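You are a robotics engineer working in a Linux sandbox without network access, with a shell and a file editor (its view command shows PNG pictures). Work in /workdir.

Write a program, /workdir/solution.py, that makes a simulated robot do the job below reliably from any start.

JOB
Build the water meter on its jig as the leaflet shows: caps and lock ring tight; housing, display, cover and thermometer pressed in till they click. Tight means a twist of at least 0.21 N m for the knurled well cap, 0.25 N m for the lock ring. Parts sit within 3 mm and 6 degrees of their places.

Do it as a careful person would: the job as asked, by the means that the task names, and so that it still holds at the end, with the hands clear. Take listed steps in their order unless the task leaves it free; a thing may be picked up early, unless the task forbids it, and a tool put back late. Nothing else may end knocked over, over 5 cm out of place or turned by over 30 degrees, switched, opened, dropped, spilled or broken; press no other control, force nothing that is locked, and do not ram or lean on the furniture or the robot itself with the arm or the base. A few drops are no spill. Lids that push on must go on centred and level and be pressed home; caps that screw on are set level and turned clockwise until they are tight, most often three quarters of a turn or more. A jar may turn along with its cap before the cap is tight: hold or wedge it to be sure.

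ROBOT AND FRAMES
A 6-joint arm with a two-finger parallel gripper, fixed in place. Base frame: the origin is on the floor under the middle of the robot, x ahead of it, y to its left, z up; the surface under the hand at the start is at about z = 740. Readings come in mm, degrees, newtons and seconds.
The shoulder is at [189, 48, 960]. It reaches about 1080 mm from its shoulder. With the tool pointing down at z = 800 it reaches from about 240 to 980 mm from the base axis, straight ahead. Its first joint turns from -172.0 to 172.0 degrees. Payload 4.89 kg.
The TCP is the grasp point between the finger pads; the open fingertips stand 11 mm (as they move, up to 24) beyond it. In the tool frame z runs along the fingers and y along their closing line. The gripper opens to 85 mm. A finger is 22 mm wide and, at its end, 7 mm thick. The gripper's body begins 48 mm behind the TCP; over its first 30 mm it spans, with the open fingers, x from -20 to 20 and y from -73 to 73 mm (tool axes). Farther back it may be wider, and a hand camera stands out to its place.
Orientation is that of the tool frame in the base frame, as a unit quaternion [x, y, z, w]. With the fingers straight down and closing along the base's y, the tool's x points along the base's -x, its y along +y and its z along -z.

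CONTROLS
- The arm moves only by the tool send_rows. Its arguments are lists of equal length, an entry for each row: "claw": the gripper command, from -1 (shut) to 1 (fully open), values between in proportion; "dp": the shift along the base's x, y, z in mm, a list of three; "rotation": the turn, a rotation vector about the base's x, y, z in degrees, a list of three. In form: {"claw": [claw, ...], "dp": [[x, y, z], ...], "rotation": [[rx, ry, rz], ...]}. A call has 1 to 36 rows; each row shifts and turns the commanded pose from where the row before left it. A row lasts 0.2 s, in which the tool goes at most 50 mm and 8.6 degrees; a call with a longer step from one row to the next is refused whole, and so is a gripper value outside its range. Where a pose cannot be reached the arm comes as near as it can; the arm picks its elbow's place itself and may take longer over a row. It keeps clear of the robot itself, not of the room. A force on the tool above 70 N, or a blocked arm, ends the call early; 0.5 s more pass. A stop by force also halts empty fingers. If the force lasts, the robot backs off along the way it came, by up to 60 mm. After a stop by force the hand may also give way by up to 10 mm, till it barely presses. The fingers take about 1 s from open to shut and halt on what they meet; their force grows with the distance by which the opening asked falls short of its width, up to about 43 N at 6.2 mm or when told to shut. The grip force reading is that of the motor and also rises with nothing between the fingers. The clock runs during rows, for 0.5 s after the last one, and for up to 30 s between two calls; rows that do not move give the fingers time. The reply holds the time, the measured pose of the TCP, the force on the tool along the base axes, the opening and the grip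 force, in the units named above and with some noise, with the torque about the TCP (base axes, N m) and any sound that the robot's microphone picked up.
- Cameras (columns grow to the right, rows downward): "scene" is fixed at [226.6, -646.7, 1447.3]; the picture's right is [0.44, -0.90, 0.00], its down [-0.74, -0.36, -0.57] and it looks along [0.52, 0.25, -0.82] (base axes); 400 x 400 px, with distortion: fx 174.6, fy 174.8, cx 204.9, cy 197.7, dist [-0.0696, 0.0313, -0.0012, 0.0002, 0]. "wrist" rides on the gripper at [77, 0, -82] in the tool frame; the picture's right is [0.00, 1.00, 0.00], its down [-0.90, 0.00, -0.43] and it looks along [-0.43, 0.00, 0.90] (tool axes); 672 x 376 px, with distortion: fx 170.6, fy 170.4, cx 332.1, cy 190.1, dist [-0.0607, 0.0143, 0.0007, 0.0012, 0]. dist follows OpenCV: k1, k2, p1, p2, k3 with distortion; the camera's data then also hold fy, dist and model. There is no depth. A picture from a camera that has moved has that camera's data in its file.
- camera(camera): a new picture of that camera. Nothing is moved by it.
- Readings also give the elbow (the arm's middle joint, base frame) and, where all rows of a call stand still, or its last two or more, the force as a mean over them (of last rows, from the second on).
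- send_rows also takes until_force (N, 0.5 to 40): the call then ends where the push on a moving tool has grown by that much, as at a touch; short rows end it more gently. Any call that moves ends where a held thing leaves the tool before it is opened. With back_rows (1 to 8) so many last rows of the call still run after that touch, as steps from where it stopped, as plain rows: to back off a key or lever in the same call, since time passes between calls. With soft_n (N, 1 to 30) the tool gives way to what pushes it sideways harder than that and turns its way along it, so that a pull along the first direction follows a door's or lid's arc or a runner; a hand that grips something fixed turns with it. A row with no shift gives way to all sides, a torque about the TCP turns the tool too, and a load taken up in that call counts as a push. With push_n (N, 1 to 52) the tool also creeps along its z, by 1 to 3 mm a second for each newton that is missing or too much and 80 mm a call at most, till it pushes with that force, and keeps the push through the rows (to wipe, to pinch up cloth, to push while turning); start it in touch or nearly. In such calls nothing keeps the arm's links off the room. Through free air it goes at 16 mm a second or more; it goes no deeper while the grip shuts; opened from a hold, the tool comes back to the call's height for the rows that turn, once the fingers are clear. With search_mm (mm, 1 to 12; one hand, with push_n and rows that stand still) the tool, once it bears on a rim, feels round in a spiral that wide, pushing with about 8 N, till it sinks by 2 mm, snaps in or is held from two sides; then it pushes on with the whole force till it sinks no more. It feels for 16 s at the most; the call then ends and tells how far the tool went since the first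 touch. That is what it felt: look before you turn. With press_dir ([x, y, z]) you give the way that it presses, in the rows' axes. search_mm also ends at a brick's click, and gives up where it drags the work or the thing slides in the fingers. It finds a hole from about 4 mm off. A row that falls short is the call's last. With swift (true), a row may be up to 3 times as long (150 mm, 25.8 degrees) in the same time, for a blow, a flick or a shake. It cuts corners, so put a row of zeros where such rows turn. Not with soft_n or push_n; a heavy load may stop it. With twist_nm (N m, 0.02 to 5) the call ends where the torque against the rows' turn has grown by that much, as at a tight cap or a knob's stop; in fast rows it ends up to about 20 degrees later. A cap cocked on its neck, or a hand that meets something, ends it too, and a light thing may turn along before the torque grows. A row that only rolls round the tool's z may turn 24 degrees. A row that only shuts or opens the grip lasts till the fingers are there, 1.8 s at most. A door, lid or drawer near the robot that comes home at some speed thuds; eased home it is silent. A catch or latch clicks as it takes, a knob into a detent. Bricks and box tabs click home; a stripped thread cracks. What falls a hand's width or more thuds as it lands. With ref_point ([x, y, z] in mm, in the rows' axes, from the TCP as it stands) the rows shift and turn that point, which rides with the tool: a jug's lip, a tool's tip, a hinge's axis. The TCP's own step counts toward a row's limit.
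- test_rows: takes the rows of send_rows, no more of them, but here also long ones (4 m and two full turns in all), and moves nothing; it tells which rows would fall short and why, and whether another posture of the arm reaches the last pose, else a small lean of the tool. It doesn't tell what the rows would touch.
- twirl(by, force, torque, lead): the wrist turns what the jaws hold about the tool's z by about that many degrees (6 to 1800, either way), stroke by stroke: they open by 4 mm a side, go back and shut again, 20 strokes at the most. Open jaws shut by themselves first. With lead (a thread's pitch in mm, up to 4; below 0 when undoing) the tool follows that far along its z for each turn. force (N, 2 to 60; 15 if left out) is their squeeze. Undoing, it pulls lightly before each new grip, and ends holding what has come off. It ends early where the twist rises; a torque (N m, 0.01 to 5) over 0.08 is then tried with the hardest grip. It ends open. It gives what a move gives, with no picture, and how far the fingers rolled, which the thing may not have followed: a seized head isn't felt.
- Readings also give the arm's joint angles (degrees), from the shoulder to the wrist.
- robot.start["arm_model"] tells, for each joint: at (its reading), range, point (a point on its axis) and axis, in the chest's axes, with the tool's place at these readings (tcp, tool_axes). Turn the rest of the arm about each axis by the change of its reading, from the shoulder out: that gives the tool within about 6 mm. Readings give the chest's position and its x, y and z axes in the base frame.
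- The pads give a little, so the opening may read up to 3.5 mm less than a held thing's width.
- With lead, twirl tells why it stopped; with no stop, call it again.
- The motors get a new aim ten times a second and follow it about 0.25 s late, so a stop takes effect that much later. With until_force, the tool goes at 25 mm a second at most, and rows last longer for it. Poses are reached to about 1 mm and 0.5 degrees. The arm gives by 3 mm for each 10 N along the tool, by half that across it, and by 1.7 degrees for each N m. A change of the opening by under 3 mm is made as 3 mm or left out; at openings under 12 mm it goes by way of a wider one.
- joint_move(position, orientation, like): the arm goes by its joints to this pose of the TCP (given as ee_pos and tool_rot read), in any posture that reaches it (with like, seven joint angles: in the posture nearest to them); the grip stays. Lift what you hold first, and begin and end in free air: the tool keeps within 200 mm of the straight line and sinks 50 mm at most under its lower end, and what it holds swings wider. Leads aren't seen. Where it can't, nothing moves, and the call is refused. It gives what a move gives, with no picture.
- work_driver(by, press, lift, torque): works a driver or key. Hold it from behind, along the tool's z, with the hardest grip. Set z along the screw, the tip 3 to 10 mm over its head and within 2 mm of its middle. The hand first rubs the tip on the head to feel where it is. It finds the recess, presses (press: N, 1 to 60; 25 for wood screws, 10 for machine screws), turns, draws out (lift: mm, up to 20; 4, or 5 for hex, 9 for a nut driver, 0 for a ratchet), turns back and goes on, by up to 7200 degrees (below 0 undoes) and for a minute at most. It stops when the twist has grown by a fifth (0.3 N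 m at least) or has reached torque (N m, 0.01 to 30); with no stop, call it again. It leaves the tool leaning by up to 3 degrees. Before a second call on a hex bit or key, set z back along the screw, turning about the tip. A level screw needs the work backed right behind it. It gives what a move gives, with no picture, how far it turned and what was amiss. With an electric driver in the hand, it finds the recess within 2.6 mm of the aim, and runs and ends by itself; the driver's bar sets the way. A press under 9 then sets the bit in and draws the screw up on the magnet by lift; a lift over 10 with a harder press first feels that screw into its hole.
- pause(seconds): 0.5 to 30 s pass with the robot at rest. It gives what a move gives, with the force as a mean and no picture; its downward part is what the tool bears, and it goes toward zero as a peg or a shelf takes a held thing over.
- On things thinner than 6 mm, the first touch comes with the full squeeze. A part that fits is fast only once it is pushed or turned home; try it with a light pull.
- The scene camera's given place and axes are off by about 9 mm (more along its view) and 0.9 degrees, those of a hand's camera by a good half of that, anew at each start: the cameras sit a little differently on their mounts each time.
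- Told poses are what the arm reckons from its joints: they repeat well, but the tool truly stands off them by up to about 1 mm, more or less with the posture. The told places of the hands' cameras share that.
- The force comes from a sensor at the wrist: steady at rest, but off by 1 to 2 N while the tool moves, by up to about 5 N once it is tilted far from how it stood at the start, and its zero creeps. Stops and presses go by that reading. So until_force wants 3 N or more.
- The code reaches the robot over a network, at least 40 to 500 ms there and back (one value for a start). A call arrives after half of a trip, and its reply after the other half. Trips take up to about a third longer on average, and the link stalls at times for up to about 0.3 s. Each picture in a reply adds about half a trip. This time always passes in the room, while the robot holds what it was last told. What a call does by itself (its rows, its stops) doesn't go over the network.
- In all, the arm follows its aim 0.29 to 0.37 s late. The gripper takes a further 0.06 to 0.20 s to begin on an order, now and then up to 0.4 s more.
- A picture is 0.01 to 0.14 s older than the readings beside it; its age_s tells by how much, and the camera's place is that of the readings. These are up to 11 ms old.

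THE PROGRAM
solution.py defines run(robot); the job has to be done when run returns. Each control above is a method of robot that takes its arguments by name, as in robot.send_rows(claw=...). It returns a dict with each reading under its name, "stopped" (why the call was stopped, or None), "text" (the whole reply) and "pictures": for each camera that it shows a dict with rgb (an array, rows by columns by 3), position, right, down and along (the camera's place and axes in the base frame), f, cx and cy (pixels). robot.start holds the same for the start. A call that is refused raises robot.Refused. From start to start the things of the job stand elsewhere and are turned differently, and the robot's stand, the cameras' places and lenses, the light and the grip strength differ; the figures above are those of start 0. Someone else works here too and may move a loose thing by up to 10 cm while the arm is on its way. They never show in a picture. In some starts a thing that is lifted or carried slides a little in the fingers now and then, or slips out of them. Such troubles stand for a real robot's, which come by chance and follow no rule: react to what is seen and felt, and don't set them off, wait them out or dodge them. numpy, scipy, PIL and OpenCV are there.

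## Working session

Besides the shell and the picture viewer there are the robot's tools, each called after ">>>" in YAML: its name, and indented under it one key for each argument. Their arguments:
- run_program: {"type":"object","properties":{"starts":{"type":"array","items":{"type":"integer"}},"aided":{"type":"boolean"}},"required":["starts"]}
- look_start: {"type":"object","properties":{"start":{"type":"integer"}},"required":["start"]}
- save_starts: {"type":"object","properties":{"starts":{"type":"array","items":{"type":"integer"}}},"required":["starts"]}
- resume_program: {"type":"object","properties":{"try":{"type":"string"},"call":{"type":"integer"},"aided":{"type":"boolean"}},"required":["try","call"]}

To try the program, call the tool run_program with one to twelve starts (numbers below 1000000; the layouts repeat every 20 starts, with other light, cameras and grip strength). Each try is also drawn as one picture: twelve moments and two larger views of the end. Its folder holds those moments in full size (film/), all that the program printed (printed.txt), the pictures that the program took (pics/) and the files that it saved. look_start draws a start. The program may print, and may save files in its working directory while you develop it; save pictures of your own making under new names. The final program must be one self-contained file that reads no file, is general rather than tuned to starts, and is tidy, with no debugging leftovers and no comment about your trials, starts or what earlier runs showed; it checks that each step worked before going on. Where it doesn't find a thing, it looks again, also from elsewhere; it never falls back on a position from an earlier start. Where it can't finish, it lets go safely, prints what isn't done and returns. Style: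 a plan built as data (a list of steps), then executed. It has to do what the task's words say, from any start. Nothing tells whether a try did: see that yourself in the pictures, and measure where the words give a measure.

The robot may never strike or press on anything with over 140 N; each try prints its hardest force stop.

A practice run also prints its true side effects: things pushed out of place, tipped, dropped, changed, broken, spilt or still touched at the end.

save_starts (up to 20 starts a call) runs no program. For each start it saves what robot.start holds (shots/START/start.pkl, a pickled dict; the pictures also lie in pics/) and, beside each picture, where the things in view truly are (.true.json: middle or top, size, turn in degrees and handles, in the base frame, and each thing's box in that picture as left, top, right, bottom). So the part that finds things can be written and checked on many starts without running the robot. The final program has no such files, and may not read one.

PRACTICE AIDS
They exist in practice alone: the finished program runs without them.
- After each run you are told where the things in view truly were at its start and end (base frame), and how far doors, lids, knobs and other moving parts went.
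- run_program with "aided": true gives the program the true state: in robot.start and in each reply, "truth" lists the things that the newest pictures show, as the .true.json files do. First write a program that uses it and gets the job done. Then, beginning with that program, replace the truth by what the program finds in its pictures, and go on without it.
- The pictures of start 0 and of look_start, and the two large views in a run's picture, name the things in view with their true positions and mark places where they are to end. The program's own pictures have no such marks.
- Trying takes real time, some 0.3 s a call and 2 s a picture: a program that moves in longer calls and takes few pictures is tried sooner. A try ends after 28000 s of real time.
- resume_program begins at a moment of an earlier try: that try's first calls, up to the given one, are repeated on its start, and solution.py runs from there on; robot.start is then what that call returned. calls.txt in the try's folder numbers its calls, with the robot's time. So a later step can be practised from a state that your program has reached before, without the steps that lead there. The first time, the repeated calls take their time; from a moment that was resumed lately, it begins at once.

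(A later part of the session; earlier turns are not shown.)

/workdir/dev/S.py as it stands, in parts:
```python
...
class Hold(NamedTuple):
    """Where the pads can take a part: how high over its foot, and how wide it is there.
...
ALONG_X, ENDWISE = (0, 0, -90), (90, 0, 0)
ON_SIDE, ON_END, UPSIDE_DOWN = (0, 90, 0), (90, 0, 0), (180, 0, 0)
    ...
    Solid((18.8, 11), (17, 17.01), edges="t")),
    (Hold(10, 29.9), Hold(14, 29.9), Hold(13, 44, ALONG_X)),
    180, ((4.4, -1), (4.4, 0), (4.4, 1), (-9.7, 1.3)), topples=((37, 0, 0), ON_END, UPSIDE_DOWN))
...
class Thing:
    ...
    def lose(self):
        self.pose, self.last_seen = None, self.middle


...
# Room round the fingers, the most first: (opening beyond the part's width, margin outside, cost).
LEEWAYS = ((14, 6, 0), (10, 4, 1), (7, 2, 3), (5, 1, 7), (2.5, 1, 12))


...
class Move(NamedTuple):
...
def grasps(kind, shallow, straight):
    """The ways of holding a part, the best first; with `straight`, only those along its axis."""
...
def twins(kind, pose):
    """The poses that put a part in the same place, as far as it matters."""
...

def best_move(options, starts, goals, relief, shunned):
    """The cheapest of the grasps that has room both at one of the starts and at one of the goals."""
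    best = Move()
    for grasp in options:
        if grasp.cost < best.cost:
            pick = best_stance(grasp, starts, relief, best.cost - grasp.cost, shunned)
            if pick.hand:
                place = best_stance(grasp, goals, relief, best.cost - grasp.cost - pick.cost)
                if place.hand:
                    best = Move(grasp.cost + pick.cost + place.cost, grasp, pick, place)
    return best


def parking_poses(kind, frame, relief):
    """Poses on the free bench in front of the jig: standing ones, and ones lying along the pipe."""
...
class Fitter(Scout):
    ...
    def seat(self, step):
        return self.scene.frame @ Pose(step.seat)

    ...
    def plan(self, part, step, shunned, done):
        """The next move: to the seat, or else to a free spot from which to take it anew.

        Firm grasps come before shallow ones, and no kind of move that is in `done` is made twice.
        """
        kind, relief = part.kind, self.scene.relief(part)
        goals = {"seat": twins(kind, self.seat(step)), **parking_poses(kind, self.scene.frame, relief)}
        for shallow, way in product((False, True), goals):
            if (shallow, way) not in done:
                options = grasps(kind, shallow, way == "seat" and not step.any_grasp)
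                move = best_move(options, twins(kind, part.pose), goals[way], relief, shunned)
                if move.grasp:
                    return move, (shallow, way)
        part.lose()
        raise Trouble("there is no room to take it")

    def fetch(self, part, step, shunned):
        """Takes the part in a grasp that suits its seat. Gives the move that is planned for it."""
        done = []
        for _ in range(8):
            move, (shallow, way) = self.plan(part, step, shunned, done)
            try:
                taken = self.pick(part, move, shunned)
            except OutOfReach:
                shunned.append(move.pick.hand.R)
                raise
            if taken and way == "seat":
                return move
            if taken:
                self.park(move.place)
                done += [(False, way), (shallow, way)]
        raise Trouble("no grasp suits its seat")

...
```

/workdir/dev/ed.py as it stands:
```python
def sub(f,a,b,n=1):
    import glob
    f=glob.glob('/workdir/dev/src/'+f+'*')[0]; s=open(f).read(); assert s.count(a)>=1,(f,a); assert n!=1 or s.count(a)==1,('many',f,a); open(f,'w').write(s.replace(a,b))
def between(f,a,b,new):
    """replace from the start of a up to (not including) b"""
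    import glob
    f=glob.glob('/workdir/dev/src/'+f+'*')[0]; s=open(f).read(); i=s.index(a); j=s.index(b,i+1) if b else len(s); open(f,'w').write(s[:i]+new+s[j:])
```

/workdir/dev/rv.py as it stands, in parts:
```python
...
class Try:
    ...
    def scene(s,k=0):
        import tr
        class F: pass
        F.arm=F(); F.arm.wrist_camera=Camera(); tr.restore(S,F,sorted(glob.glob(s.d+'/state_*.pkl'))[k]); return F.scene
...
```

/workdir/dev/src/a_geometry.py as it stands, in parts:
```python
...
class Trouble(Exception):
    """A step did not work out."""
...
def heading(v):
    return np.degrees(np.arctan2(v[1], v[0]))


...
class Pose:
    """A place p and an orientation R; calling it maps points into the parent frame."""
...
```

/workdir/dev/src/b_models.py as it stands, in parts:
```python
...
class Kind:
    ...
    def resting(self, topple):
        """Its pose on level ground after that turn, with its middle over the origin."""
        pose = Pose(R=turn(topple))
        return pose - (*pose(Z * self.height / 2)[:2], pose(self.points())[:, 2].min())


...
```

```bash
cd /workdir/dev; cat tr.py x1.py t29.py ed.py tv.sh build.sh
```

```text
"""Tracing harness: runs the built program (S.py) and logs to trace.txt / meta.pkl in the try's folder."""
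import sys,os,time,pickle,functools,traceback
import numpy as np
np.set_printoptions(precision=1,suppress=True,linewidth=250)
def install(S,robot):
    out=open('trace.txt','w',buffering=1); st=dict(depth=0,r=robot.start,n=0,tag='',F=None,truth=[],meta=[],over=[]); t0=time.time()
    def log(*a): print(' '*st['depth']+' '.join(map(str,a)),file=out)
    def fr(): return st['F'].scene.frame if st['F'] and st['F'].scene else S.Pose()
    def fmt(x,base=True):
        if isinstance(x,S.Find): return f'<{x.kind.name} {x.score:.2f} {fmt(x.pose,base)}>'
        if isinstance(x,S.Pose):
            if not base: return f'{x.p} rot{S.turn_of(x.R@st["F"].held.R.T)}'
            q=fr().inverse@x; return f'{q.p} y{q.yaw:.0f} t{q.tilt:.1f}'
        if isinstance(x,S.Move):
            if not x.grasp: return 'none'
            h=lambda s:f'lean{S.angle_between(s.hand.R[:,2],-S.Z):.0f} yaw{S.wrap(S.yaw_and_lean(s.hand.R)[0]+45):.0f} +{s.opening-x.grasp.width:.0f}'
            return f'c{x.cost:.1f} g{x.grasp.cost:.1f} w{x.grasp.width} [{h(x.pick)}]->[{h(x.place)}]'
        if type(x) is tuple: return ' '.join(fmt(y,base) for y in x)
        return str(x)
    class Spy:
        Refused=robot.Refused; start=robot.start
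        def __getattr__(s,n):
            def f(**kw):
                r=getattr(robot,n)(**kw); st['n']+=1
                if n=='camera':
                    st['truth']=r.get('truth') or []; F=st['F']
                    st['meta'].append(dict(n=st['n'],tag=st['tag'],width=st['r']['width'],truth=st['truth'],fits=[]))
                    k=st.get('kind')
                    tt=[f"{fr().inverse(t['centre'])[:2]}{np.array(t['foot_top_z'])-740} y{S.wrap(t['yaw']+135):.0f} t{t['tilt']}" for t in st['truth'] if k and t['name']==k.name]
                    log(f'#{st["n"]} pic',*(['TRUE']+tt if tt else []))
                else:
                    st['r']=r; o={k:v for k,v in kw.items() if k not in('claw','dp','rotation','press_dir')}
                    ex=[l[:110] for l in r['text'].split('\n') if l.startswith('heard') or 'reach' in l or 'search' in l or 'felt' in l or 'sank' in l]
                    log(f'#{st["n"]} t{r["clock"]} {len(kw["dp"])}r',*[f'{k}={v:.3g}' for k,v in o.items()],fr().inverse(r['ee_pos']),'F',np.array(r['ft_force']),'Tz',r['ft_torque'][2],'w',r['width'],'q',round(r['joint angles'][6]),('STOP '+r['stopped'][11:62]) if r['stopped'] else '',*ex)
                return r
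            return f
    def wrap(cls,name,enter=True,show=False,base=True):
        g=getattr(cls,name)
        @functools.wraps(g)
        def f(self,*a,**k):
            if isinstance(self,S.Scout): st['F']=self
            old=st['tag']
            if name=='install': st['kind']=a[0].kind; log('==',a[0].kind.name,f'real {time.time()-t0:.0f}')
            elif enter: log(name); st['tag']=(st.get('kind') and st['kind'].name.split()[-1] or '')+' '+name
            st['depth']+=1
            try: r=g(self,*a,**k)
            except S.Trouble as e:
                if not getattr(e,'seen',0): log('!!',e); e.seen=1
                raise
            finally: st['depth']-=1; st['tag']=old
            if show: log(name,'->',fmt(r,base))
            if isinstance(r,S.Find) and st['meta']: st['meta'][-1]['fits'].append((r.kind.name,r.pose.p,r.pose.R,base))
            if name=='take_bearings':
                m=self.arm.wrist_camera.mount; log('jig',self.scene.jig.pose.p,self.scene.jig.pose.yaw,'mount',m.p,S.turn_of(m.R).round(2),'leaflet',fmt(self.scene.fixtures[0].pose))
                for p in self.scene.parts: log('part',p.kind.name,fmt(p.pose))
            if name=='allow_for_slide': log('slide?',round(a[0],1),'held',self.held.p); st['meta'][-1]['fits'].append((self.load.kind.name,self.held.p,self.held.R,False))
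            if name in('lower',): log('height',round(self.load_height(a[0]),1))
            if name in('take_bearings','install'): dump()
            return r
        setattr(cls,name,f)
    def dump():
        F=st['F']; m=F.arm.wrist_camera.mount
        pickle.dump(dict(meta=st['meta'],mount=(m.p,m.R),jig=F.scene and (F.scene.jig.pose.p,F.scene.jig.pose.R)),open('meta.pkl','wb'))
        if F.scene:
            th=lambda L:[(t.kind.name,t.kind.solids,t.pose and (t.pose.p,t.pose.R),t.seated) for t in L]
            pickle.dump(dict(mount=(m.p,m.R),jig=(F.scene.jig.pose.p,F.scene.jig.pose.R),trays=th(F.scene.trays),fixtures=th(F.scene.fixtures),parts=th(F.scene.parts)),open(f'state_{st["n"]:04d}.pkl','wb'))
    for n in('take_bearings','look_round','search','search_bench'): wrap(S.Scout,n)
    for n in('install','pick','lower','insert','park','screw','click','check','stand_clear'): wrap(S.Fitter,n)
    for n in('plan','sight_in_seat','tighten'): wrap(S.Fitter,n,False,True)
    wrap(S.Fitter,'allow_for_slide')
    j=S.Scene.judged
    def judged(self,kind,pose,views,slack,without=None):
        r=j(self,kind,pose,views,slack,without)
        if without is not None and st['tag'].endswith('pick'):
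            log('hover',fmt(r),'moved',r.pose.p-pose.p,*(['print',round(S.print_contrast(kind,r.pose,views),3)] if kind.marks else [])); st['meta'][-1]['fits'].append((kind.name,r.pose.p,r.pose.R,True))
        return r
    S.Scene.judged=judged
    asg=S.Scene.assign
    def assign(self,finds,least):
        before={id(p) for p in self.parts if p.pose}; asg(self,finds,least)
        got=[p for p in self.parts if p.pose and id(p) not in before]
        log(f'assign>{least:.2f}',*[f'{p.kind.name.split()[-1]}:{[f.score for f in finds if f.pose is p.pose][0]:.2f}' for p in got])
        if len({f.kind for f in finds})==1:
            for f in sorted(finds,key=lambda f:-f.score)[:3]: log('   ',fmt(f))
    S.Scene.assign=assign
    return Spy(),st,dump
def restore(S,F,path):
    d=pickle.load(open(path,'rb')); K={k.name:k for k in vars(S).values() if isinstance(k,S.Kind)}
    F.arm.wrist_camera.mount=S.Pose(*d['mount']); F.scene=S.Scene(S.Pose(*d['jig'])@S.Pose((0,60,0)))
    th=lambda L:[S.Thing(K.get(n) or S.Kind(n,sol),p and S.Pose(*p),None,seated) for n,sol,p,seated in L]
    F.scene.trays,F.scene.fixtures,F.scene.parts=th(d['trays']),th(d['fixtures']),th(d['parts'])
    if F.scene.fixtures: F.scene.leaflet=F.scene.fixtures[0].pose@S.Pose(S.X*60)
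def runner(plan=None,state=None,extra=None):
    """plan: function(start, PLAN) -> steps to do; state: a state file to take up from"""
    def run(robot):
        import S
        spy,st,dump=install(S,robot)
        start=int(os.getcwd().split('start')[-1].split('/')[0])
        try:
            if extra and start in extra:
                F=S.Fitter(spy); st['F']=F; F.take_bearings([s.kind for s in S.PLAN]); extra[start](F,st)
            elif plan or state:
                F=S.Fitter(spy); st['F']=F
                if state: restore(S,F,state)
                else: F.take_bearings([s.kind for s in S.PLAN])
                for step in (plan(start,S.PLAN) if plan else S.PLAN[sum(p.seated for p in F.scene.parts):]): F.install(step)
                F.stand_clear()
            else: S.run(spy)
        finally:
            if st['F']: dump()
    return run
import S, numpy as np
from S import *
def flipper(*names):
    def go(F,st):
        sc=F.scene
        for name in names:
            kind=getattr(S,name); st['kind']=kind
            part=[p for p in sc.parts if p.kind is kind][0]
            try:
                for topple in ([(0,111,0)] if kind is BELL else [ON_END] if kind in(BOARD,DISPLAY) else [ON_SIDE])+[UPSIDE_DOWN]:
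                    for _ in range(3):
                        rel=sc.relief(part); spot=parking_poses(CAP,sc.frame,rel)[0][0]
                        yaws=(-20,0,20,160,180,200) if topple==ON_SIDE or kind is BELL else range(0,360,30) if kind.period else (0,)
                        goals=[p for y in yaws for p in twins(kind,spot@Pose(yaw=y)@kind.resting(topple))]
                        if kind.period and topple!=UPSIDE_DOWN: goals+=[spot@Pose(yaw=y)@kind.resting(tuple(-np.array(topple))) for y in yaws]
                        move=best_move(grasps(kind),twins(kind,part.pose),goals,rel,[])
                        if not move.grasp: raise Trouble('no move')
                        if F.pick(part,move,[]): break
                    F.leeway=14; F.lower(move.place.hand@F.held); F.let_go()
                    views=F.look_round(part.middle)
                    f=sc.judged(kind,part.pose,views,STANDING,part); part.pose=f.pose
                    for e in st['meta'][-3:]: e['fits'].append((kind.name,f.pose.p,f.pose.R,True)); e['tag']=f'{name} flip'
                    print(name,topple,round(f.score,2),round(f.pose.tilt),[x['tilt'] for x in st['truth'] if x['name']==kind.name])
            except Trouble as e:
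                print(name,e); F.free_hand()
    return go
"""offline planner on recorded first states: t29.py run:start ... ; 'topple' = all topples of all kinds"""
from rv import *
import time
lean=lambda h:round(angle_between(h.R[:,2],-Z))
def chain(f,part,st):
    done=[]; txt=''
    for _ in range(4):
        t0=time.time()
        try: m,(sh,way)=f.plan(part,st,[],done)
        except Trouble as e: return txt+' NONE',True
        txt+=f' [{way[:2]}{"!" if sh else ""} c{m.cost:.0f} g{m.grasp.cost:.0f} w{m.grasp.width:.0f} l{lean(m.pick.hand)}/{lean(m.place.hand)} +{m.pick.opening-m.grasp.width:.0f}/{m.place.opening-m.grasp.width:.0f} {time.time()-t0:.0f}s]'
        if way=='seat': return txt,bool(done) or sh or m.cost>6
        done+=[(False,way),(sh,way)]; part.pose=m.place.hand@m.grasp.held
    return txt+' LOOP',True
if __name__=='__main__':
  for a in [a for a in sys.argv[1:] if ':' in a]:
    t=Try(*a.split(':')); sc=t.scene(); f=Fitter.__new__(Fitter); f.scene=sc; out=[]
    only=[a for a in sys.argv[1:] if ':' not in a and a!='topple']
    for st in PLAN:
        part=[p for p in sc.parts if p.kind.name==st.kind.name and not p.seated][0]
        if part.pose and (not only or any(o in st.kind.name for o in only)):
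            if 'topple' in sys.argv:
                for tp in st.kind.topples:
                    for yaw in (20,110,250):
                        part.pose=sc.frame@Pose((-30,-110,0),yaw=yaw)@st.kind.resting(tp); print(st.kind.name,tp,yaw,chain(f,part,st)[0],flush=True)
            else:
                txt,odd=chain(f,part,st)
                if odd: out.append(st.kind.name.split()[-1]+txt)
        part.pose=f.seat(st); part.seated=True
    print(a,*out,sep=' | ',flush=True)
def sub(f,a,b,n=1):
    import glob
    f=glob.glob('/workdir/dev/src/'+f+'*')[0]; s=open(f).read(); assert s.count(a)>=1,(f,a); assert n!=1 or s.count(a)==1,('many',f,a); open(f,'w').write(s.replace(a,b))
def between(f,a,b,new):
    """replace from the start of a up to (not including) b"""
    import glob
    f=glob.glob('/workdir/dev/src/'+f+'*')[0]; s=open(f).read(); i=s.index(a); j=s.index(b,i+1) if b else len(s); open(f,'w').write(s[:i]+new+s[j:])
#!/bin/sh
# tv.sh run start [from-regex] [lines]
cut -c1-190 /workdir/runs/$1_start$2/trace.txt | grep -v "^ *#[0-9]* t.* [0-9]*r \[.*w 8[45]" | grep -v "pic$" | awk -v p="${3:-.}" '$0~p{f=1} f' | head -${4:-60}
cd /workdir/dev; cat src/*.py > S.py
```

```bash
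cd /workdir/dev; cat > p9.py <<'EOF'
from ed import *
sub('f_', '''(5, 1, 7), (2.5, 1, 12))
''', '''(5, 1, 7), (2.5, 1, 16))
# The costs of setting a part down once more on its way, and of a shallow grasp.
DETOURS = {"seat": 0, "standing": 7, "lying": 12}
SHALLOW_COST = 12
''')
sub('f_', '''def best_move(options, starts, goals, relief, shunned):
    """The cheapest of the grasps that has room both at one of the starts and at one of the goals."""
    best = Move()
''', '''def best_move(options, starts, goals, relief, limit, shunned):
    """The cheapest of the grasps that has room both at one of the starts and at one of the goals."""
    best = Move(limit)
''')
between('g_', '''        """The next move: to the seat''', '''    def fetch(''', '''        """The next move and its sort: to the seat, or to a free spot from which to take it anew.

        No sort of move that is in `done` is made twice.
        """
        kind, relief = part.kind, self.scene.relief(part)
        goals = {"seat": twins(kind, self.seat(step)), **parking_poses(kind, self.scene.frame, relief)}
        best, least = None, np.inf
        for shallow, way in product((False, True), goals):
            extra = DETOURS[way] + SHALLOW_COST * shallow
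            if (shallow, way) not in done:
                options = grasps(kind, shallow, way == "seat" and not step.any_grasp)
                move = best_move(options, twins(kind, part.pose), goals[way], relief, least - extra, shunned)
                if move.grasp:
                    best, least = (move, (shallow, way)), move.cost + extra
        if not best:
            part.lose()
            raise Trouble("there is no room to take it")
        return best

''')
EOF
python3 p9.py; sh build.sh; ls /workdir/runs | tr '\n' ' '; time python3 t29.py 017:122 017:126 017:128 017:130 017:133 017:137 017:139 016:109 016:110 016:116 016:113 016:100 2>&1 | cut -c1-700
```

```text
002_start1 003_start0 004_start20 005_start2 006_start2 007_start0 007_start1 007_start3 007_start4 007_start5 007_start7 008_start11 008_start12 008_start13 008_start14 008_start15 008_start17 008_start19 008_start8 009_start0 009_start20 010_start0 010_start20 010_start40 011_start0 011_start20 011_start40 012_start40 013_start40 014_start20 014_start60 015_start0 015_start1 016_start100 016_start102 016_start106 016_start107 016_start108 016_start109 016_start110 016_start113 016_start116 016_start117 016_start118 016_start119 017_start122 017_start126 017_start128 017_start129 017_start130 017_start133 017_start137 017_start139 017_start201 017_start203 017_start211 017_start212 017:122 | thermometer [ly c15 g12 w38 l0/0 +7/14 14s] [se c12 g4 w14 l60/30 +14/14 1s]
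017:126 | thermometer [se c11 g5 w14 l43/45 +14/14 1s]
017:128 | cell [ly c5 g4 w14 l4/0 +14/14 3s] [st c11 g4 w14 l60/30 +14/14 6s] [se c0 g0 w14 l0/0 +14/14 0s] | thermometer [se c11 g5 w14 l42/45 +14/14 2s]
017:130 | thermometer [ly c14 g12 w38 l2/0 +10/14 9s] [se c12 g4 w14 l60/30 +14/14 1s]
017:133 | thermometer [ly! c9 g4 w14 l15/0 +10/14 12s] [se c11 g4 w14 l60/30 +14/14 2s]
017:137 | thermometer [ly! c15 g8 w14 l17/15 +7/14 15s] [se c12 g4 w14 l60/30 +14/14 1s]
017:139 | cartridge [se c7 g4 w15 l30/30 +14/14 2s] | cap [st c6 g4 w31 l30/30 +14/14 1s] [se c0 g0 w31 l0/0 +14/14 0s] | magnet NONE | block [se c7 g4 w44 l37/0 +14/14 0s] | thermometer [ly c8 g7 w14 l2/0 +10/14 5s] [se c11 g4 w14 l60/30 +14/14 1s]
016:109 | cap [st c1 g1 w31 l15/15 +14/14 0s] [se c0 g0 w31 l0/0 +14/14 0s] | cap [st c4 g2 w31 l30/30 +14/14 1s] [se c0 g0 w31 l0/0 +14/14 0s] | thermometer [ly c13 g12 w38 l1/0 +14/14 8s] [se c12 g4 w14 l60/30 +14/14 2s]
016:110 | thermometer [ly c15 g12 w38 l30/0 +10/14 11s] [se c12 g4 w14 l60/30 +14/14 2s]
016:116 | thermometer [ly c16 g9 w14 l1/0 +5/14 9s] [se c12 g4 w14 l60/30 +14/14 2s]
016:113 | magnet [se c6 g2 w17 l0/0 +7/10 2s] | cell NONE | thermometer [ly! c9 g4 w14 l15/0 +10/14 11s] [se c11 g4 w14 l60/30 +14/14 2s]
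016:100 | thermometer [ly! c11 g7 w14 l15/0 +10/14 17s] [se c12 g5 w14 l45/45 +14/14 2s]
real	5m15.443s
user	5m37.084s
sys	0m0.478s
```

```bash
cd /workdir/dev; cat rv.py | head -60; grep -a "^ *part" ../runs/017_start139/trace.txt; grep -a "^ *part" ../runs/016_start113/trace.txt | grep -a "cell\|holder"; grep -a -A12 "== drive magnet" ../runs/017_start139/trace.txt | cut -c1-200
```

```text
"""views of a try: load(run,start) -> dict n->View ; CLI: rv.py run start size n:kind ... (crops with the logged fits)"""
from vt import *
import sys,glob,json,re
KN={k.name:k for k in vars(S).values() if isinstance(k,Kind)}
def folder(run,start): return glob.glob(f'/workdir/runs/{int(run):03d}_start{start}')[0]
class Try:
    def __init__(s,run,start):
        s.d=folder(run,start); m=pickle.load(open(s.d+'/meta.pkl','rb')); s.cam=Camera(); s.cam.mount=Pose(*m['mount']); s.meta={e['n']:e for e in m['meta']}; s.jig=Pose(*m['jig'])
        s.files=sorted(f for f in glob.glob(s.d+'/pics/*_wrist.png') if not f.endswith('/000_wrist.png')); s.files.sort(key=lambda f:int(f.split('/')[-1].split('_')[0]))
        s.files=dict(zip(sorted(s.meta),s.files[-len(s.meta):] if len(s.files)>len(s.meta)+3 else s.files))
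    def view(s,n):
        f=s.files[n]; d=json.load(open(f[:-3]+'json')); d['rgb']=cv2.imread(f)[:,:,::-1].copy()
        v=View(d,s.cam,None,s.meta[n]['width']); v.hand=v.told@TOLD_MOUNT.inverse; v.raw=d['rgb']; v.tag=s.meta[n]['tag']; v.n=n; return v
    def scene(s,k=0):
        import tr
        class F: pass
        F.arm=F(); F.arm.wrist_camera=Camera(); tr.restore(S,F,sorted(glob.glob(s.d+'/state_*.pkl'))[k]); return F.scene
    def crop(s,n,size=100,px=220):
        v=s.view(n); fits=[(KN[k],Pose(p,R) if base else v.hand@Pose(p,R)) for k,p,R,base in s.meta[n]['fits'][:1]]
        P=fits[0][1](Z*fits[0][0].height/2) if fits else v.hand((0,0,60))
        return label(crop(v,P,size,size/px,fits,up=Z),f'{n} {v.tag}')
if __name__=='__main__':
    t=Try(*sys.argv[1:3]); pat=sys.argv[4]
    ns=[n for n,e in t.meta.items() if re.search(pat,f'#{n} '+e['tag'])]
    size=float(sys.argv[3])
    ims=[t.crop(n,size) if size else label(t.view(n).raw.copy(),f'{n} {t.meta[n]["tag"]}') for n in ns]
    dl.save('a.png',dl.grid(ims,min(len(ims),6 if size else 2)))
part mesh strainer [-251.2    2.2    4. ] y-0 t0.0
part non-return cartridge [-317.2   44.6    4. ] y-0 t0.0
part knurled well cap [-393.5   36.4    4. ] y-0 t0.0
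part knurled well cap [-204.3  -40.7    4. ] y-0 t0.0
part measuring chamber [-288.7  -48.7    4. ] y-0 t0.0
part impeller [-209.8   28.3    4. ] y-0 t0.0
part bowl seal [-391.5 -147.7   10. ] y-0 t0.0
part drive magnet [366.3  75.6  10.1] y90 t83.4
part sealing bell [-283.4 -123.     4. ] y-0 t0.0
part lock ring [-201.6 -145.7    4. ] y-0 t0.0
part shield ring [176.7 -63.7   4. ] y-0 t0.0
part head housing [262.   26.2   4. ] y114 t0.0
part lithium cell [ 205.6 -107.9    4. ] y-0 t0.0
part lithium cell [366.9  91.7  -0. ] y0 t0.0
part meter circuit board [ 356.6 -115.    14. ] y-0 t0.0
part display block [ 135.3 -128.8    3. ] y-71 t36.8
part plug-in thermometer [334.9 -72.1  11.9] y-78 t91.7
part head cover [356.8  10.1   4. ] y-0 t0.0
part thermometer holder [ 191.9 -138.8    4. ] y-0 t0.0
part lithium cell [251.6 -95.3   4. ] y0 t0.0
part lithium cell [251.6 -95.5   4. ] y-0 t0.0
part thermometer holder [ 199.8 -127.     4. ] y0 t0.0
== drive magnet real 1848
  !! there is no room to take it
 look_round
  #240 t631.6 18r [405.4  94.1  93.8] F [-1.3 -2.7 -3.2] Tz 0.02 w 85.1 q 56 
  #241 pic
  #242 t636.2 15r [365.4 122.7  90.4] F [-1.9 -3.1  0.2] Tz 0.23 w 85.1 q -14 
  #243 pic
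  #244 t640.8 15r [325.9  94.5  92.1] F [ 0.8 -0.8  1.6] Tz 0.03 w 85.1 q -91 
  #245 pic TRUE [ 261.6 -196.8][0. 9.] y43 t0
 sight_in_seat -> <drive magnet 0.00 [ 0.  -0.  84.4] y0 t0.0>
 assign>0.40
     <drive magnet 0.25 [366.  76.   9.] y91 t81.2>
     <drive magnet 0.25 [365.7  85.    9.5] y92 t99.0>
```

```bash
cd /workdir/dev; sed -i "s/log('==',a\[0\].kind.name,f'real {time.time()-t0:.0f}')/log('==',a[0].kind.name,f'real {time.time()-t0:.0f} cpu {time.process_time():.0f} rss {resource.getrusage(0).ru_maxrss>>10}')/; s/^import sys,os,time/import resource,sys,os,time/" tr.py; (timeout 560 python3 t29.py 017:122 topple strainer cartridge cap chamber impeller magnet bell lock > o1.txt 2>&1 &) ; timeout 560 python3 t29.py 017:122 topple shield housing cell display thermometer cover > o2.txt 2>&1; sleep 5; cat o1.txt o2.txt | cut -c1-230
```

```text
mesh strainer (0, 90, 0) 20  [ly c5 g4 w15 l15/15 +14/14 9s] [st c11 g4 w15 l60/30 +14/14 5s] [se c0 g0 w15 l0/0 +14/14 0s]
mesh strainer (0, 90, 0) 110  [ly c5 g4 w15 l15/15 +14/14 4s] [st c11 g4 w15 l60/30 +14/14 5s] [se c0 g0 w15 l0/0 +14/14 0s]
mesh strainer (0, 90, 0) 250  [ly c5 g4 w15 l0/0 +14/14 5s] [st c12 g4 w15 l60/30 +14/14 5s] [se c0 g0 w15 l0/0 +14/14 0s]
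non-return cartridge (0, 90, 0) 20  [ly c5 g4 w15 l15/15 +14/14 7s] [st c11 g4 w15 l60/30 +14/14 5s] [se c1 g0 w15 l0/0 +14/14 0s]
non-return cartridge (0, 90, 0) 110  [ly c5 g4 w15 l15/15 +14/14 4s] [st c11 g4 w15 l60/30 +14/14 5s] [se c1 g0 w15 l0/0 +14/14 0s]
non-return cartridge (0, 90, 0) 250  [ly c5 g4 w15 l0/0 +14/14 5s] [st c12 g4 w15 l60/30 +14/14 5s] [se c1 g0 w15 l0/0 +14/14 0s]
non-return cartridge (180, 0, 0) 20  [ly c20 g13 w15 l45/45 +14/14 12s] [st c12 g4 w15 l60/30 +14/14 5s] [se c1 g0 w15 l0/0 +14/14 0s]
non-return cartridge (180, 0, 0) 110  [ly c20 g13 w15 l45/45 +14/14 12s] [st c12 g4 w15 l60/30 +14/14 4s] [se c1 g0 w15 l0/0 +14/14 0s]
non-return cartridge (180, 0, 0) 250  [ly c20 g13 w15 l45/45 +14/14 13s] [st c12 g4 w15 l60/30 +14/14 4s] [se c1 g0 w15 l0/0 +14/14 1s]
knurled well cap (0, 90, 0) 20  [st c9 g2 w31 l60/30 +14/14 2s] [se c0 g0 w31 l0/0 +14/14 0s]
knurled well cap (0, 90, 0) 110  [ly c5 g4 w22 l0/0 +14/14 2s] [st c9 g2 w31 l60/30 +14/14 1s] [se c0 g0 w31 l0/0 +14/14 0s]
knurled well cap (0, 90, 0) 250  [st c9 g2 w31 l45/45 +14/14 1s] [se c0 g0 w31 l0/0 +14/14 0s]
knurled well cap (180, 0, 0) 20  [ly c16 g8 w31 l60/30 +14/14 4s] [st c9 g2 w31 l60/30 +14/14 1s] [se c0 g0 w31 l0/0 +14/14 0s]
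knurled well cap (180, 0, 0) 110  [ly c16 g8 w31 l60/30 +14/14 5s] [st c9 g2 w31 l60/30 +14/14 1s] [se c0 g0 w31 l0/0 +14/14 0s]
knurled well cap (180, 0, 0) 250  [ly c16 g8 w31 l60/30 +14/14 5s] [st c9 g2 w31 l60/30 +14/14 1s] [se c0 g0 w31 l0/0 +14/14 0s]
knurled well cap (0, 90, 0) 20  [st c9 g2 w31 l60/30 +14/14 2s] [se c0 g0 w31 l0/0 +14/14 0s]
knurled well cap (0, 90, 0) 110  [ly c5 g4 w22 l0/0 +14/14 2s] [st c9 g2 w31 l60/30 +14/14 1s] [se c0 g0 w31 l0/0 +14/14 1s]
knurled well cap (0, 90, 0) 250  [st c9 g2 w31 l45/45 +14/14 1s] [se c0 g0 w31 l0/0 +14/14 0s]
knurled well cap (180, 0, 0) 20  [ly c16 g8 w31 l60/30 +14/14 5s] [st c9 g2 w31 l60/30 +14/14 1s] [se c0 g0 w31 l0/0 +14/14 0s]
knurled well cap (180, 0, 0) 110  [ly c16 g8 w31 l60/30 +14/14 4s] [st c9 g2 w31 l60/30 +14/14 1s] [se c0 g0 w31 l0/0 +14/14 0s]
knurled well cap (180, 0, 0) 250  [ly c16 g8 w31 l60/30 +14/14 5s] [st c9 g2 w31 l60/30 +14/14 1s] [se c0 g0 w31 l0/0 +14/14 0s]
measuring chamber (0, 90, 0) 20  [se c12 g4 w38 l60/30 +10/14 3s]
measuring chamber (0, 90, 0) 110  [se c16 g5 w38 l30/60 +7/14 2s]
measuring chamber (0, 90, 0) 250  [se c13 g5 w38 l30/60 +14/14 2s]
measuring chamber (180, 0, 0) 20  [ly c15 g9 w38 l45/45 +14/14 8s] [se c12 g4 w38 l60/30 +14/14 2s]
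measuring chamber (180, 0, 0) 110  [ly c15 g9 w38 l45/45 +14/14 8s] [se c12 g4 w38 l60/30 +14/14 2s]
shield ring (0, 90, 0) 20  [se c14 g4 w33 l60/30 +14/7 5s]
shield ring (0, 90, 0) 110  [ly c5 g4 w33 l15/15 +14/14 3s] [se c14 g4 w33 l60/30 +14/7 3s]
shield ring (0, 90, 0) 250  [se c14 g5 w33 l45/45 +14/7 3s]
head housing (0, 90, 0) 20  [ly c9 g8 w78 l15/15 +7/7 3s] [st c13 g6 w78 l60/30 +7/7 1s] [se c1 g0 w58 l0/0 +14/14 0s]
head housing (0, 90, 0) 110  [ly c9 g8 w78 l15/15 +7/7 1s] [st c13 g6 w78 l60/30 +7/7 1s] [se c1 g0 w58 l0/0 +14/14 0s]
head housing (0, 90, 0) 250  [st c13 g6 w78 l45/45 +7/7 1s] [se c0 g0 w58 l0/0 +14/14 0s]
head housing (90, 0, 0) 20  [st c11 g4 w58 l45/45 +14/14 1s] [se c0 g0 w58 l0/0 +14/14 0s]
head housing (90, 0, 0) 110  [st c16 g7 w58 l30/60 +14/14 3s] [se c0 g0 w58 l0/0 +14/14 0s]
head housing (90, 0, 0) 250  [st c11 g4 w58 l60/30 +14/14 2s] [se c0 g0 w58 l0/0 +14/14 0s]
lithium cell (0, 90, 0) 20  [ly c5 g4 w14 l0/0 +14/14 8s] [st c11 g4 w14 l60/30 +14/14 6s] [se c0 g0 w14 l0/0 +14/14 0s]
lithium cell (0, 90, 0) 110  [ly c5 g4 w14 l0/0 +14/14 5s] [st c11 g4 w14 l60/30 +14/14 6s] [se c0 g0 w14 l0/0 +14/14 0s]
lithium cell (0, 90, 0) 250  [ly c5 g4 w14 l0/0 +14/14 6s] [st c12 g4 w14 l60/30 +14/14 6s] [se c0 g0 w14 l0/0 +14/14 0s]
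lithium cell (0, 90, 0) 20  [ly c5 g4 w14 l0/0 +14/14 6s] [st c11 g4 w14 l60/30 +14/14 6s] [se c0 g0 w14 l0/0 +14/14 0s]
lithium cell (0, 90, 0) 110  [ly c5 g4 w14 l0/0 +14/14 5s] [st c11 g4 w14 l60/30 +14/14 6s] [se c0 g0 w14 l0/0 +14/14 0s]
lithium cell (0, 90, 0) 250  [ly c5 g4 w14 l0/0 +14/14 6s] [st c12 g4 w14 l60/30 +14/14 6s] [se c0 g0 w14 l0/0 +14/14 0s]
display block (37, 0, 0) 20  [se c6 g4 w44 l37/0 +14/14 2s]
display block (37, 0, 0) 110  [st c9 g6 w44 l7/30 +10/14 0s] [se c2 g0 w30 l0/0 +14/10 0s]
display block (37, 0, 0) 250  [se c8 g4 w44 l37/0 +14/14 0s]
display block (90, 0, 0) 20  [st c13 g6 w44 l45/45 +14/14 1s] [se c2 g0 w30 l0/0 +14/10 0s]
display block (90, 0, 0) 110  [ly c14 g8 w44 l15/38 +7/14 1s] [st c7 g5 w44 l22/15 +14/14 0s] [se c2 g0 w30 l0/0 +14/10 0s]
display block (90, 0, 0) 250  [st c14 g6 w44 l60/30 +14/14 1s] [se c2 g0 w30 l0/0 +14/10 0s]
display block (180, 0, 0) 20  NONE
display block (180, 0, 0) 110  NONE
display block (180, 0, 0) 250  NONE
plug-in thermometer (0, 90, 0) 20  [se c16 g6 w14 l60/30 +7/14 6s]
plug-in thermometer (0, 90, 0) 110  [ly c5 g4 w14 l0/0 +14/14 5s] [se c11 g4 w14 l60/30 +14/14 2s]
plug-in thermometer (0, 90, 0) 250  [se c11 g5 w14 l45/45 +14/14 2s]
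plug-in thermometer (180, 0, 0) 20  [ly c22 g15 w14 l45/45 +14/14 17s] [se c12 g4 w14 l60/30 +14/14 2s]
plug-in thermometer (180, 0, 0) 110  [ly c22 g15 w14 l45/45 +14/14 17s] [se c12 g4 w14 l60/30 +14/14 2s]
plug-in thermometer (180, 0, 0) 250  [ly c22 g15 w14 l45/45 +14/14 18s] [se c12 g4 w14 l60/30 +14/14 2s]
head cover (0, 90, 0) 20  [ly c11 g9 w78 l15/15 +7/7 3s] [st c13 g6 w78 l60/30 +7/7 0s] [se c3 g2 w58 l0/0 +14/14 0s]
head cover (0, 90, 0) 110  [ly c9 g8 w78 l0/0 +7/7 1s] [st c13 g6 w78 l60/30 +7/7 0s] [se c3 g2 w58 l0/0 +14/14 0s]
head cover (0, 90, 0) 250  [st c13 g6 w78 l45/45 +7/7 1s] [se c2 g2 w58 l0/0 +14/14 0s]
head cover (90, 0, 0) 20  [st c9 g2 w58 l45/45 +14/14 1s] [se c3 g2 w58 l0/0 +14/14 0s]
head cover (90, 0, 0) 110  NONE
head cover (90, 0, 0) 250  [st c11 g2 w58 l45/45 +10/14 1s] [se c3 g2 w58 l0/0 +14/14 0s]
head cover (180, 0, 0) 20  [ly c18 g10 w78 l60/30 +7/7 1s] [st c13 g6 w78 l60/30 +7/7 0s] [se c3 g2 w58 l0/0 +14/14 0s]
head cover (180, 0, 0) 110  [ly c17 g11 w78 l45/45 +7/7 1s] [st c13 g6 w78 l60/30 +7/7 0s] [se c3 g2 w58 l0/0 +14/14 0s]
head cover (180, 0, 0) 250  NONE
017:122
```

```bash
cd /workdir/dev; cat o1.txt | tail -n +22 | cut -c1-200; cat > p9.py <<'EOF'
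from ed import *
between('f_', '''    lying = [pose for topple''', '''    return {"standing"''', '''    rests = [kind.resting(sign * np.array(topple)) for topple in kind.topples if topple != UPSIDE_DOWN
             for sign in ((1, -1) if kind.marks else (1,))]
    lying = [pose for rest, yaw in product(rests, (-20, 0, 20, 160, 180, 200))
             for pose in twins(kind, spot @ Pose(yaw=yaw - heading(rest.R[:, 2])) @ rest)]
''')
EOF
python3 p9.py; sh build.sh; pkill -f t29; timeout 560 python3 t29.py 017:122 topple display cover housing  2>&1 | cut -c1-200
```

```text
measuring chamber (0, 90, 0) 20  [se c12 g4 w38 l60/30 +10/14 3s]
measuring chamber (0, 90, 0) 110  [se c16 g5 w38 l30/60 +7/14 2s]
measuring chamber (0, 90, 0) 250  [se c13 g5 w38 l30/60 +14/14 2s]
measuring chamber (180, 0, 0) 20  [ly c15 g9 w38 l45/45 +14/14 8s] [se c12 g4 w38 l60/30 +14/14 2s]
measuring chamber (180, 0, 0) 110  [ly c15 g9 w38 l45/45 +14/14 8s] [se c12 g4 w38 l60/30 +14/14 2s]
measuring chamber (180, 0, 0) 250  [ly c15 g9 w38 l45/45 +14/14 8s] [se c12 g4 w38 l60/30 +14/14 2s]
impeller (0, 105, 0) 20  [ly c6 g4 w12 l15/15 +14/14 3s] [st c14 g5 w12 l60/45 +14/14 2s] [se c0 g0 w12 l0/0 +14/14 0s]
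impeller (0, 105, 0) 110  [ly c5 g4 w12 l15/15 +14/14 1s] [st c14 g5 w12 l60/45 +14/14 2s] [se c0 g0 w12 l0/0 +14/14 0s]
impeller (0, 105, 0) 250  [ly c6 g5 w12 l0/0 +14/14 2s] [st c14 g5 w12 l60/45 +14/14 2s] [se c0 g0 w12 l0/0 +14/14 0s]
drive magnet (0, 90, 0) 20  [se c12 g4 w17 l60/30 +14/10 2s]
drive magnet (0, 90, 0) 110  [ly c5 g4 w17 l15/15 +14/14 2s] [se c12 g4 w17 l60/30 +14/10 1s]
head housing (0, 90, 0) 20  [ly c9 g8 w78 l15/15 +7/7 5s] [st c13 g6 w78 l60/30 +7/7 1s] [se c1 g0 w58 l0/0 +14/14 0s]
head housing (0, 90, 0) 110  [ly c9 g8 w78 l15/15 +7/7 1s] [st c13 g6 w78 l60/30 +7/7 1s] [se c1 g0 w58 l0/0 +14/14 0s]
head housing (0, 90, 0) 250  [st c13 g6 w78 l45/45 +7/7 1s] [se c0 g0 w58 l0/0 +14/14 0s]
head housing (90, 0, 0) 20  [ly c5 g4 w58 l0/0 +14/14 1s] [st c11 g4 w58 l45/45 +14/14 2s] [se c0 g0 w58 l0/0 +14/14 0s]
head housing (90, 0, 0) 110  [ly c5 g4 w58 l15/15 +14/14 2s] [st c11 g4 w58 l60/30 +14/14 1s] [se c0 g0 w58 l0/0 +14/14 0s]
head housing (90, 0, 0) 250  [ly c5 g4 w58 l15/15 +14/14 1s] [st c11 g4 w58 l60/30 +14/14 1s] [se c0 g0 w58 l0/0 +14/14 0s]
display block (37, 0, 0) 20  [se c6 g4 w44 l37/0 +14/14 2s]
display block (37, 0, 0) 110  [st c9 g6 w44 l7/30 +10/14 0s] [se c2 g0 w30 l0/0 +14/10 0s]
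display block (37, 0, 0) 250  [se c8 g4 w44 l37/0 +14/14 0s]
display block (90, 0, 0) 20  [st c13 g6 w44 l45/45 +14/14 0s] [se c2 g0 w30 l0/0 +14/10 0s]
display block (90, 0, 0) 110  [ly c9 g8 w44 l0/0 +14/14 1s] [st c14 g6 w44 l60/30 +14/14 0s] [se c2 g0 w30 l0/0 +14/10 0s]
display block (90, 0, 0) 250  [st c14 g6 w44 l60/30 +14/14 0s] [se c2 g0 w30 l0/0 +14/10 0s]
display block (180, 0, 0) 20  NONE
display block (180, 0, 0) 110  NONE
display block (180, 0, 0) 250  NONE
head cover (0, 90, 0) 20  [ly c11 g9 w78 l15/15 +7/7 3s] [st c13 g6 w78 l60/30 +7/7 0s] [se c3 g2 w58 l0/0 +14/14 0s]
head cover (0, 90, 0) 110  [ly c9 g8 w78 l0/0 +7/7 0s] [st c13 g6 w78 l60/30 +7/7 0s] [se c3 g2 w58 l0/0 +14/14 0s]
head cover (0, 90, 0) 250  [st c13 g6 w78 l45/45 +7/7 1s] [se c2 g2 w58 l0/0 +14/14 0s]
head cover (90, 0, 0) 20  [st c9 g2 w58 l45/45 +14/14 1s] [se c3 g2 w58 l0/0 +14/14 0s]
head cover (90, 0, 0) 110  [ly c5 g4 w58 l0/0 +14/14 1s] [st c10 g2 w58 l60/30 +14/14 1s] [se c3 g2 w58 l0/0 +14/14 0s]
head cover (90, 0, 0) 250  [st c11 g2 w58 l45/45 +10/14 1s] [se c3 g2 w58 l0/0 +14/14 0s]
head cover (180, 0, 0) 20  [ly c13 g7 w58 l45/45 +14/14 1s] [st c10 g2 w58 l45/45 +14/14 1s] [se c3 g2 w58 l0/0 +14/14 0s]
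head cover (180, 0, 0) 110  [ly c14 g6 w58 l60/30 +14/14 1s] [st c9 g2 w58 l60/30 +14/14 1s] [se c2 g2 w58 l0/0 +14/14 0s]
head cover (180, 0, 0) 250  [ly c14 g7 w58 l45/45 +14/14 1s] [st c9 g2 w58 l60/30 +14/14 1s] [se c2 g2 w58 l0/0 +14/14 0s]
017:122
```

```bash
cd /workdir/dev; python3 - <<'EOF'
from ed import *
sub('b_','Hold(13, 44, ALONG_X)),','Hold(13, 44, ALONG_X), Hold(10, 44, ALONG_X)),')
EOF
sh build.sh; (timeout 500 python3 t29.py 017:122 topple bell lock > o1.txt 2>&1 &); timeout 560 python3 t29.py 017:122 topple display  2>&1 | cut -c1-200 | tail -4; sleep 60; cat o1.txt | cut -c1-200; python3 -m pyflakes S.py 2>/dev/null; awk 'length>120' S.py
```

```text
display block (180, 0, 0) 20  [ly! c22 g15 w44 l45/45 +14/14 2s] [st c14 g6 w44 l60/30 +14/14 1s] [se c2 g0 w30 l0/0 +14/10 0s]
display block (180, 0, 0) 110  [ly c22 g14 w44 l60/30 +14/14 1s] [st c13 g6 w44 l60/30 +14/14 1s] [se c2 g0 w30 l0/0 +14/10 0s]
display block (180, 0, 0) 250  [ly c22 g14 w44 l60/30 +14/14 1s] [st c14 g6 w44 l60/30 +14/14 1s] [se c2 g0 w30 l0/0 +14/10 0s]
017:122
sealing bell (0, 111, 0) 20  [se c18 g5 w27 l51/60 +14/7 5s]
sealing bell (0, 111, 0) 110  [ly c8 g6 w27 l21/21 +14/14 2s] [se c18 g4 w27 l66/45 +14/7 2s]
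sealing bell (0, 111, 0) 250  [se c20 g5 w27 l51/60 +14/7 2s]
sealing bell (180, 0, 0) 20  [ly c15 g11 w50 l45/24 +14/14 3s] [se c19 g5 w27 l51/60 +14/7 2s]
sealing bell (180, 0, 0) 110  [ly c15 g11 w50 l45/24 +14/14 3s] [se c19 g5 w27 l51/60 +14/7 2s]
sealing bell (180, 0, 0) 250  [ly c15 g11 w50 l45/24 +14/14 3s] [se c19 g5 w27 l51/60 +14/7 2s]
lock ring (0, 90, 0) 20  [ly c5 g4 w58 l15/15 +14/14 2s] [st c9 g2 w58 l60/30 +14/14 1s] [se c3 g0 w58 l0/0 +14/7 1s]
lock ring (0, 90, 0) 110  [ly c5 g4 w24 l0/0 +14/14 2s] [st c9 g2 w58 l60/30 +14/14 1s] [se c3 g0 w58 l0/0 +14/7 0s]
lock ring (0, 90, 0) 250  [st c9 g2 w58 l45/45 +14/14 1s] [se c3 g0 w58 l0/0 +14/7 1s]
lock ring (180, 0, 0) 20  [ly c16 g9 w58 l45/45 +14/14 5s] [st c9 g2 w58 l45/45 +14/14 1s] [se c3 g0 w58 l0/0 +14/7 1s]
lock ring (180, 0, 0) 110  [ly c16 g9 w58 l45/45 +14/14 5s] [st c9 g2 w58 l45/45 +14/14 2s] [se c3 g0 w58 l0/0 +14/7 0s]
lock ring (180, 0, 0) 250  [ly c16 g9 w58 l45/45 +14/14 4s] [st c9 g2 w58 l45/45 +14/14 1s] [se c3 g0 w58 l0/0 +14/7 0s]
display block (37, 0, 0) 20  [se c6 g4 w44 l37/0 +14/14 3s]
display block (37, 0, 0) 110  [st c9 g6 w44 l7/30 +10/14 0s] [se c2 g0 w30 l0/0 +14/10 0s]
display block (37, 0, 0) 250  [se c8 g4 w44 l37/0 +14/14 0s]
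display block (90, 0, 0) 20  [st c13 g6 w44 l45/45 +14/14 1s] [se c2 g0 w30 l0/0 +14/10 0s]
display block (90, 0, 0) 110  [ly c9 g8 w44 l0/0 +14/14 1s] [st c14 g6 w44 l60/30 +14/14 1s] [se c2 g0 w30 l0/0 +14/10 0s]
display block (90, 0, 0) 250  [st c14 g6 w44 l60/30 +14/14 1s] [se c2 g0 w30 l0/0 +14/10 0s]
display block (180, 0, 0) 20  [ly! c22 g15 w44 l45/45 +14/14 2s] [st c14 g6 w44 l60/30 +14/14 1s] [se c2 g0 w30 l0/0 +14/10 0s]
display block (180, 0, 0) 110  [ly c22 g14 w44 l60/30 +14/14 1s] [st c13 g6 w44 l60/30 +14/14 1s] [se c2 g0 w30 l0/0 +14/10 0s]
display block (180, 0, 0) 250  [ly c22 g14 w44 l60/30 +14/14 1s] [st c14 g6 w44 l60/30 +14/14 0s] [se c2 g0 w30 l0/0 +14/10 0s]
017:122
    Solid((25,), (0, 5), "grey", "grey")), (Hold(19, 26.9), Hold(25, 26.9), Hold(2.5, 50)), topples=((0, 111, 0), UPSIDE_DOWN))
        border = sum(weight * inside(np.add(BENCH_HALF, more), xy) for more, weight in ((0, 1), (-120, -0.6), (60, -0.3)))
            seeds = propose(kind.solids[0], views, frame + Z * (stand or 3), half, np.arange(0, kind.period or 1, 5), 40)
        return [Pose(start.p + s * (goal.p - start.p), turn(lean + s * (last_lean - lean)) @ pointing(yaw + s * turning))
```

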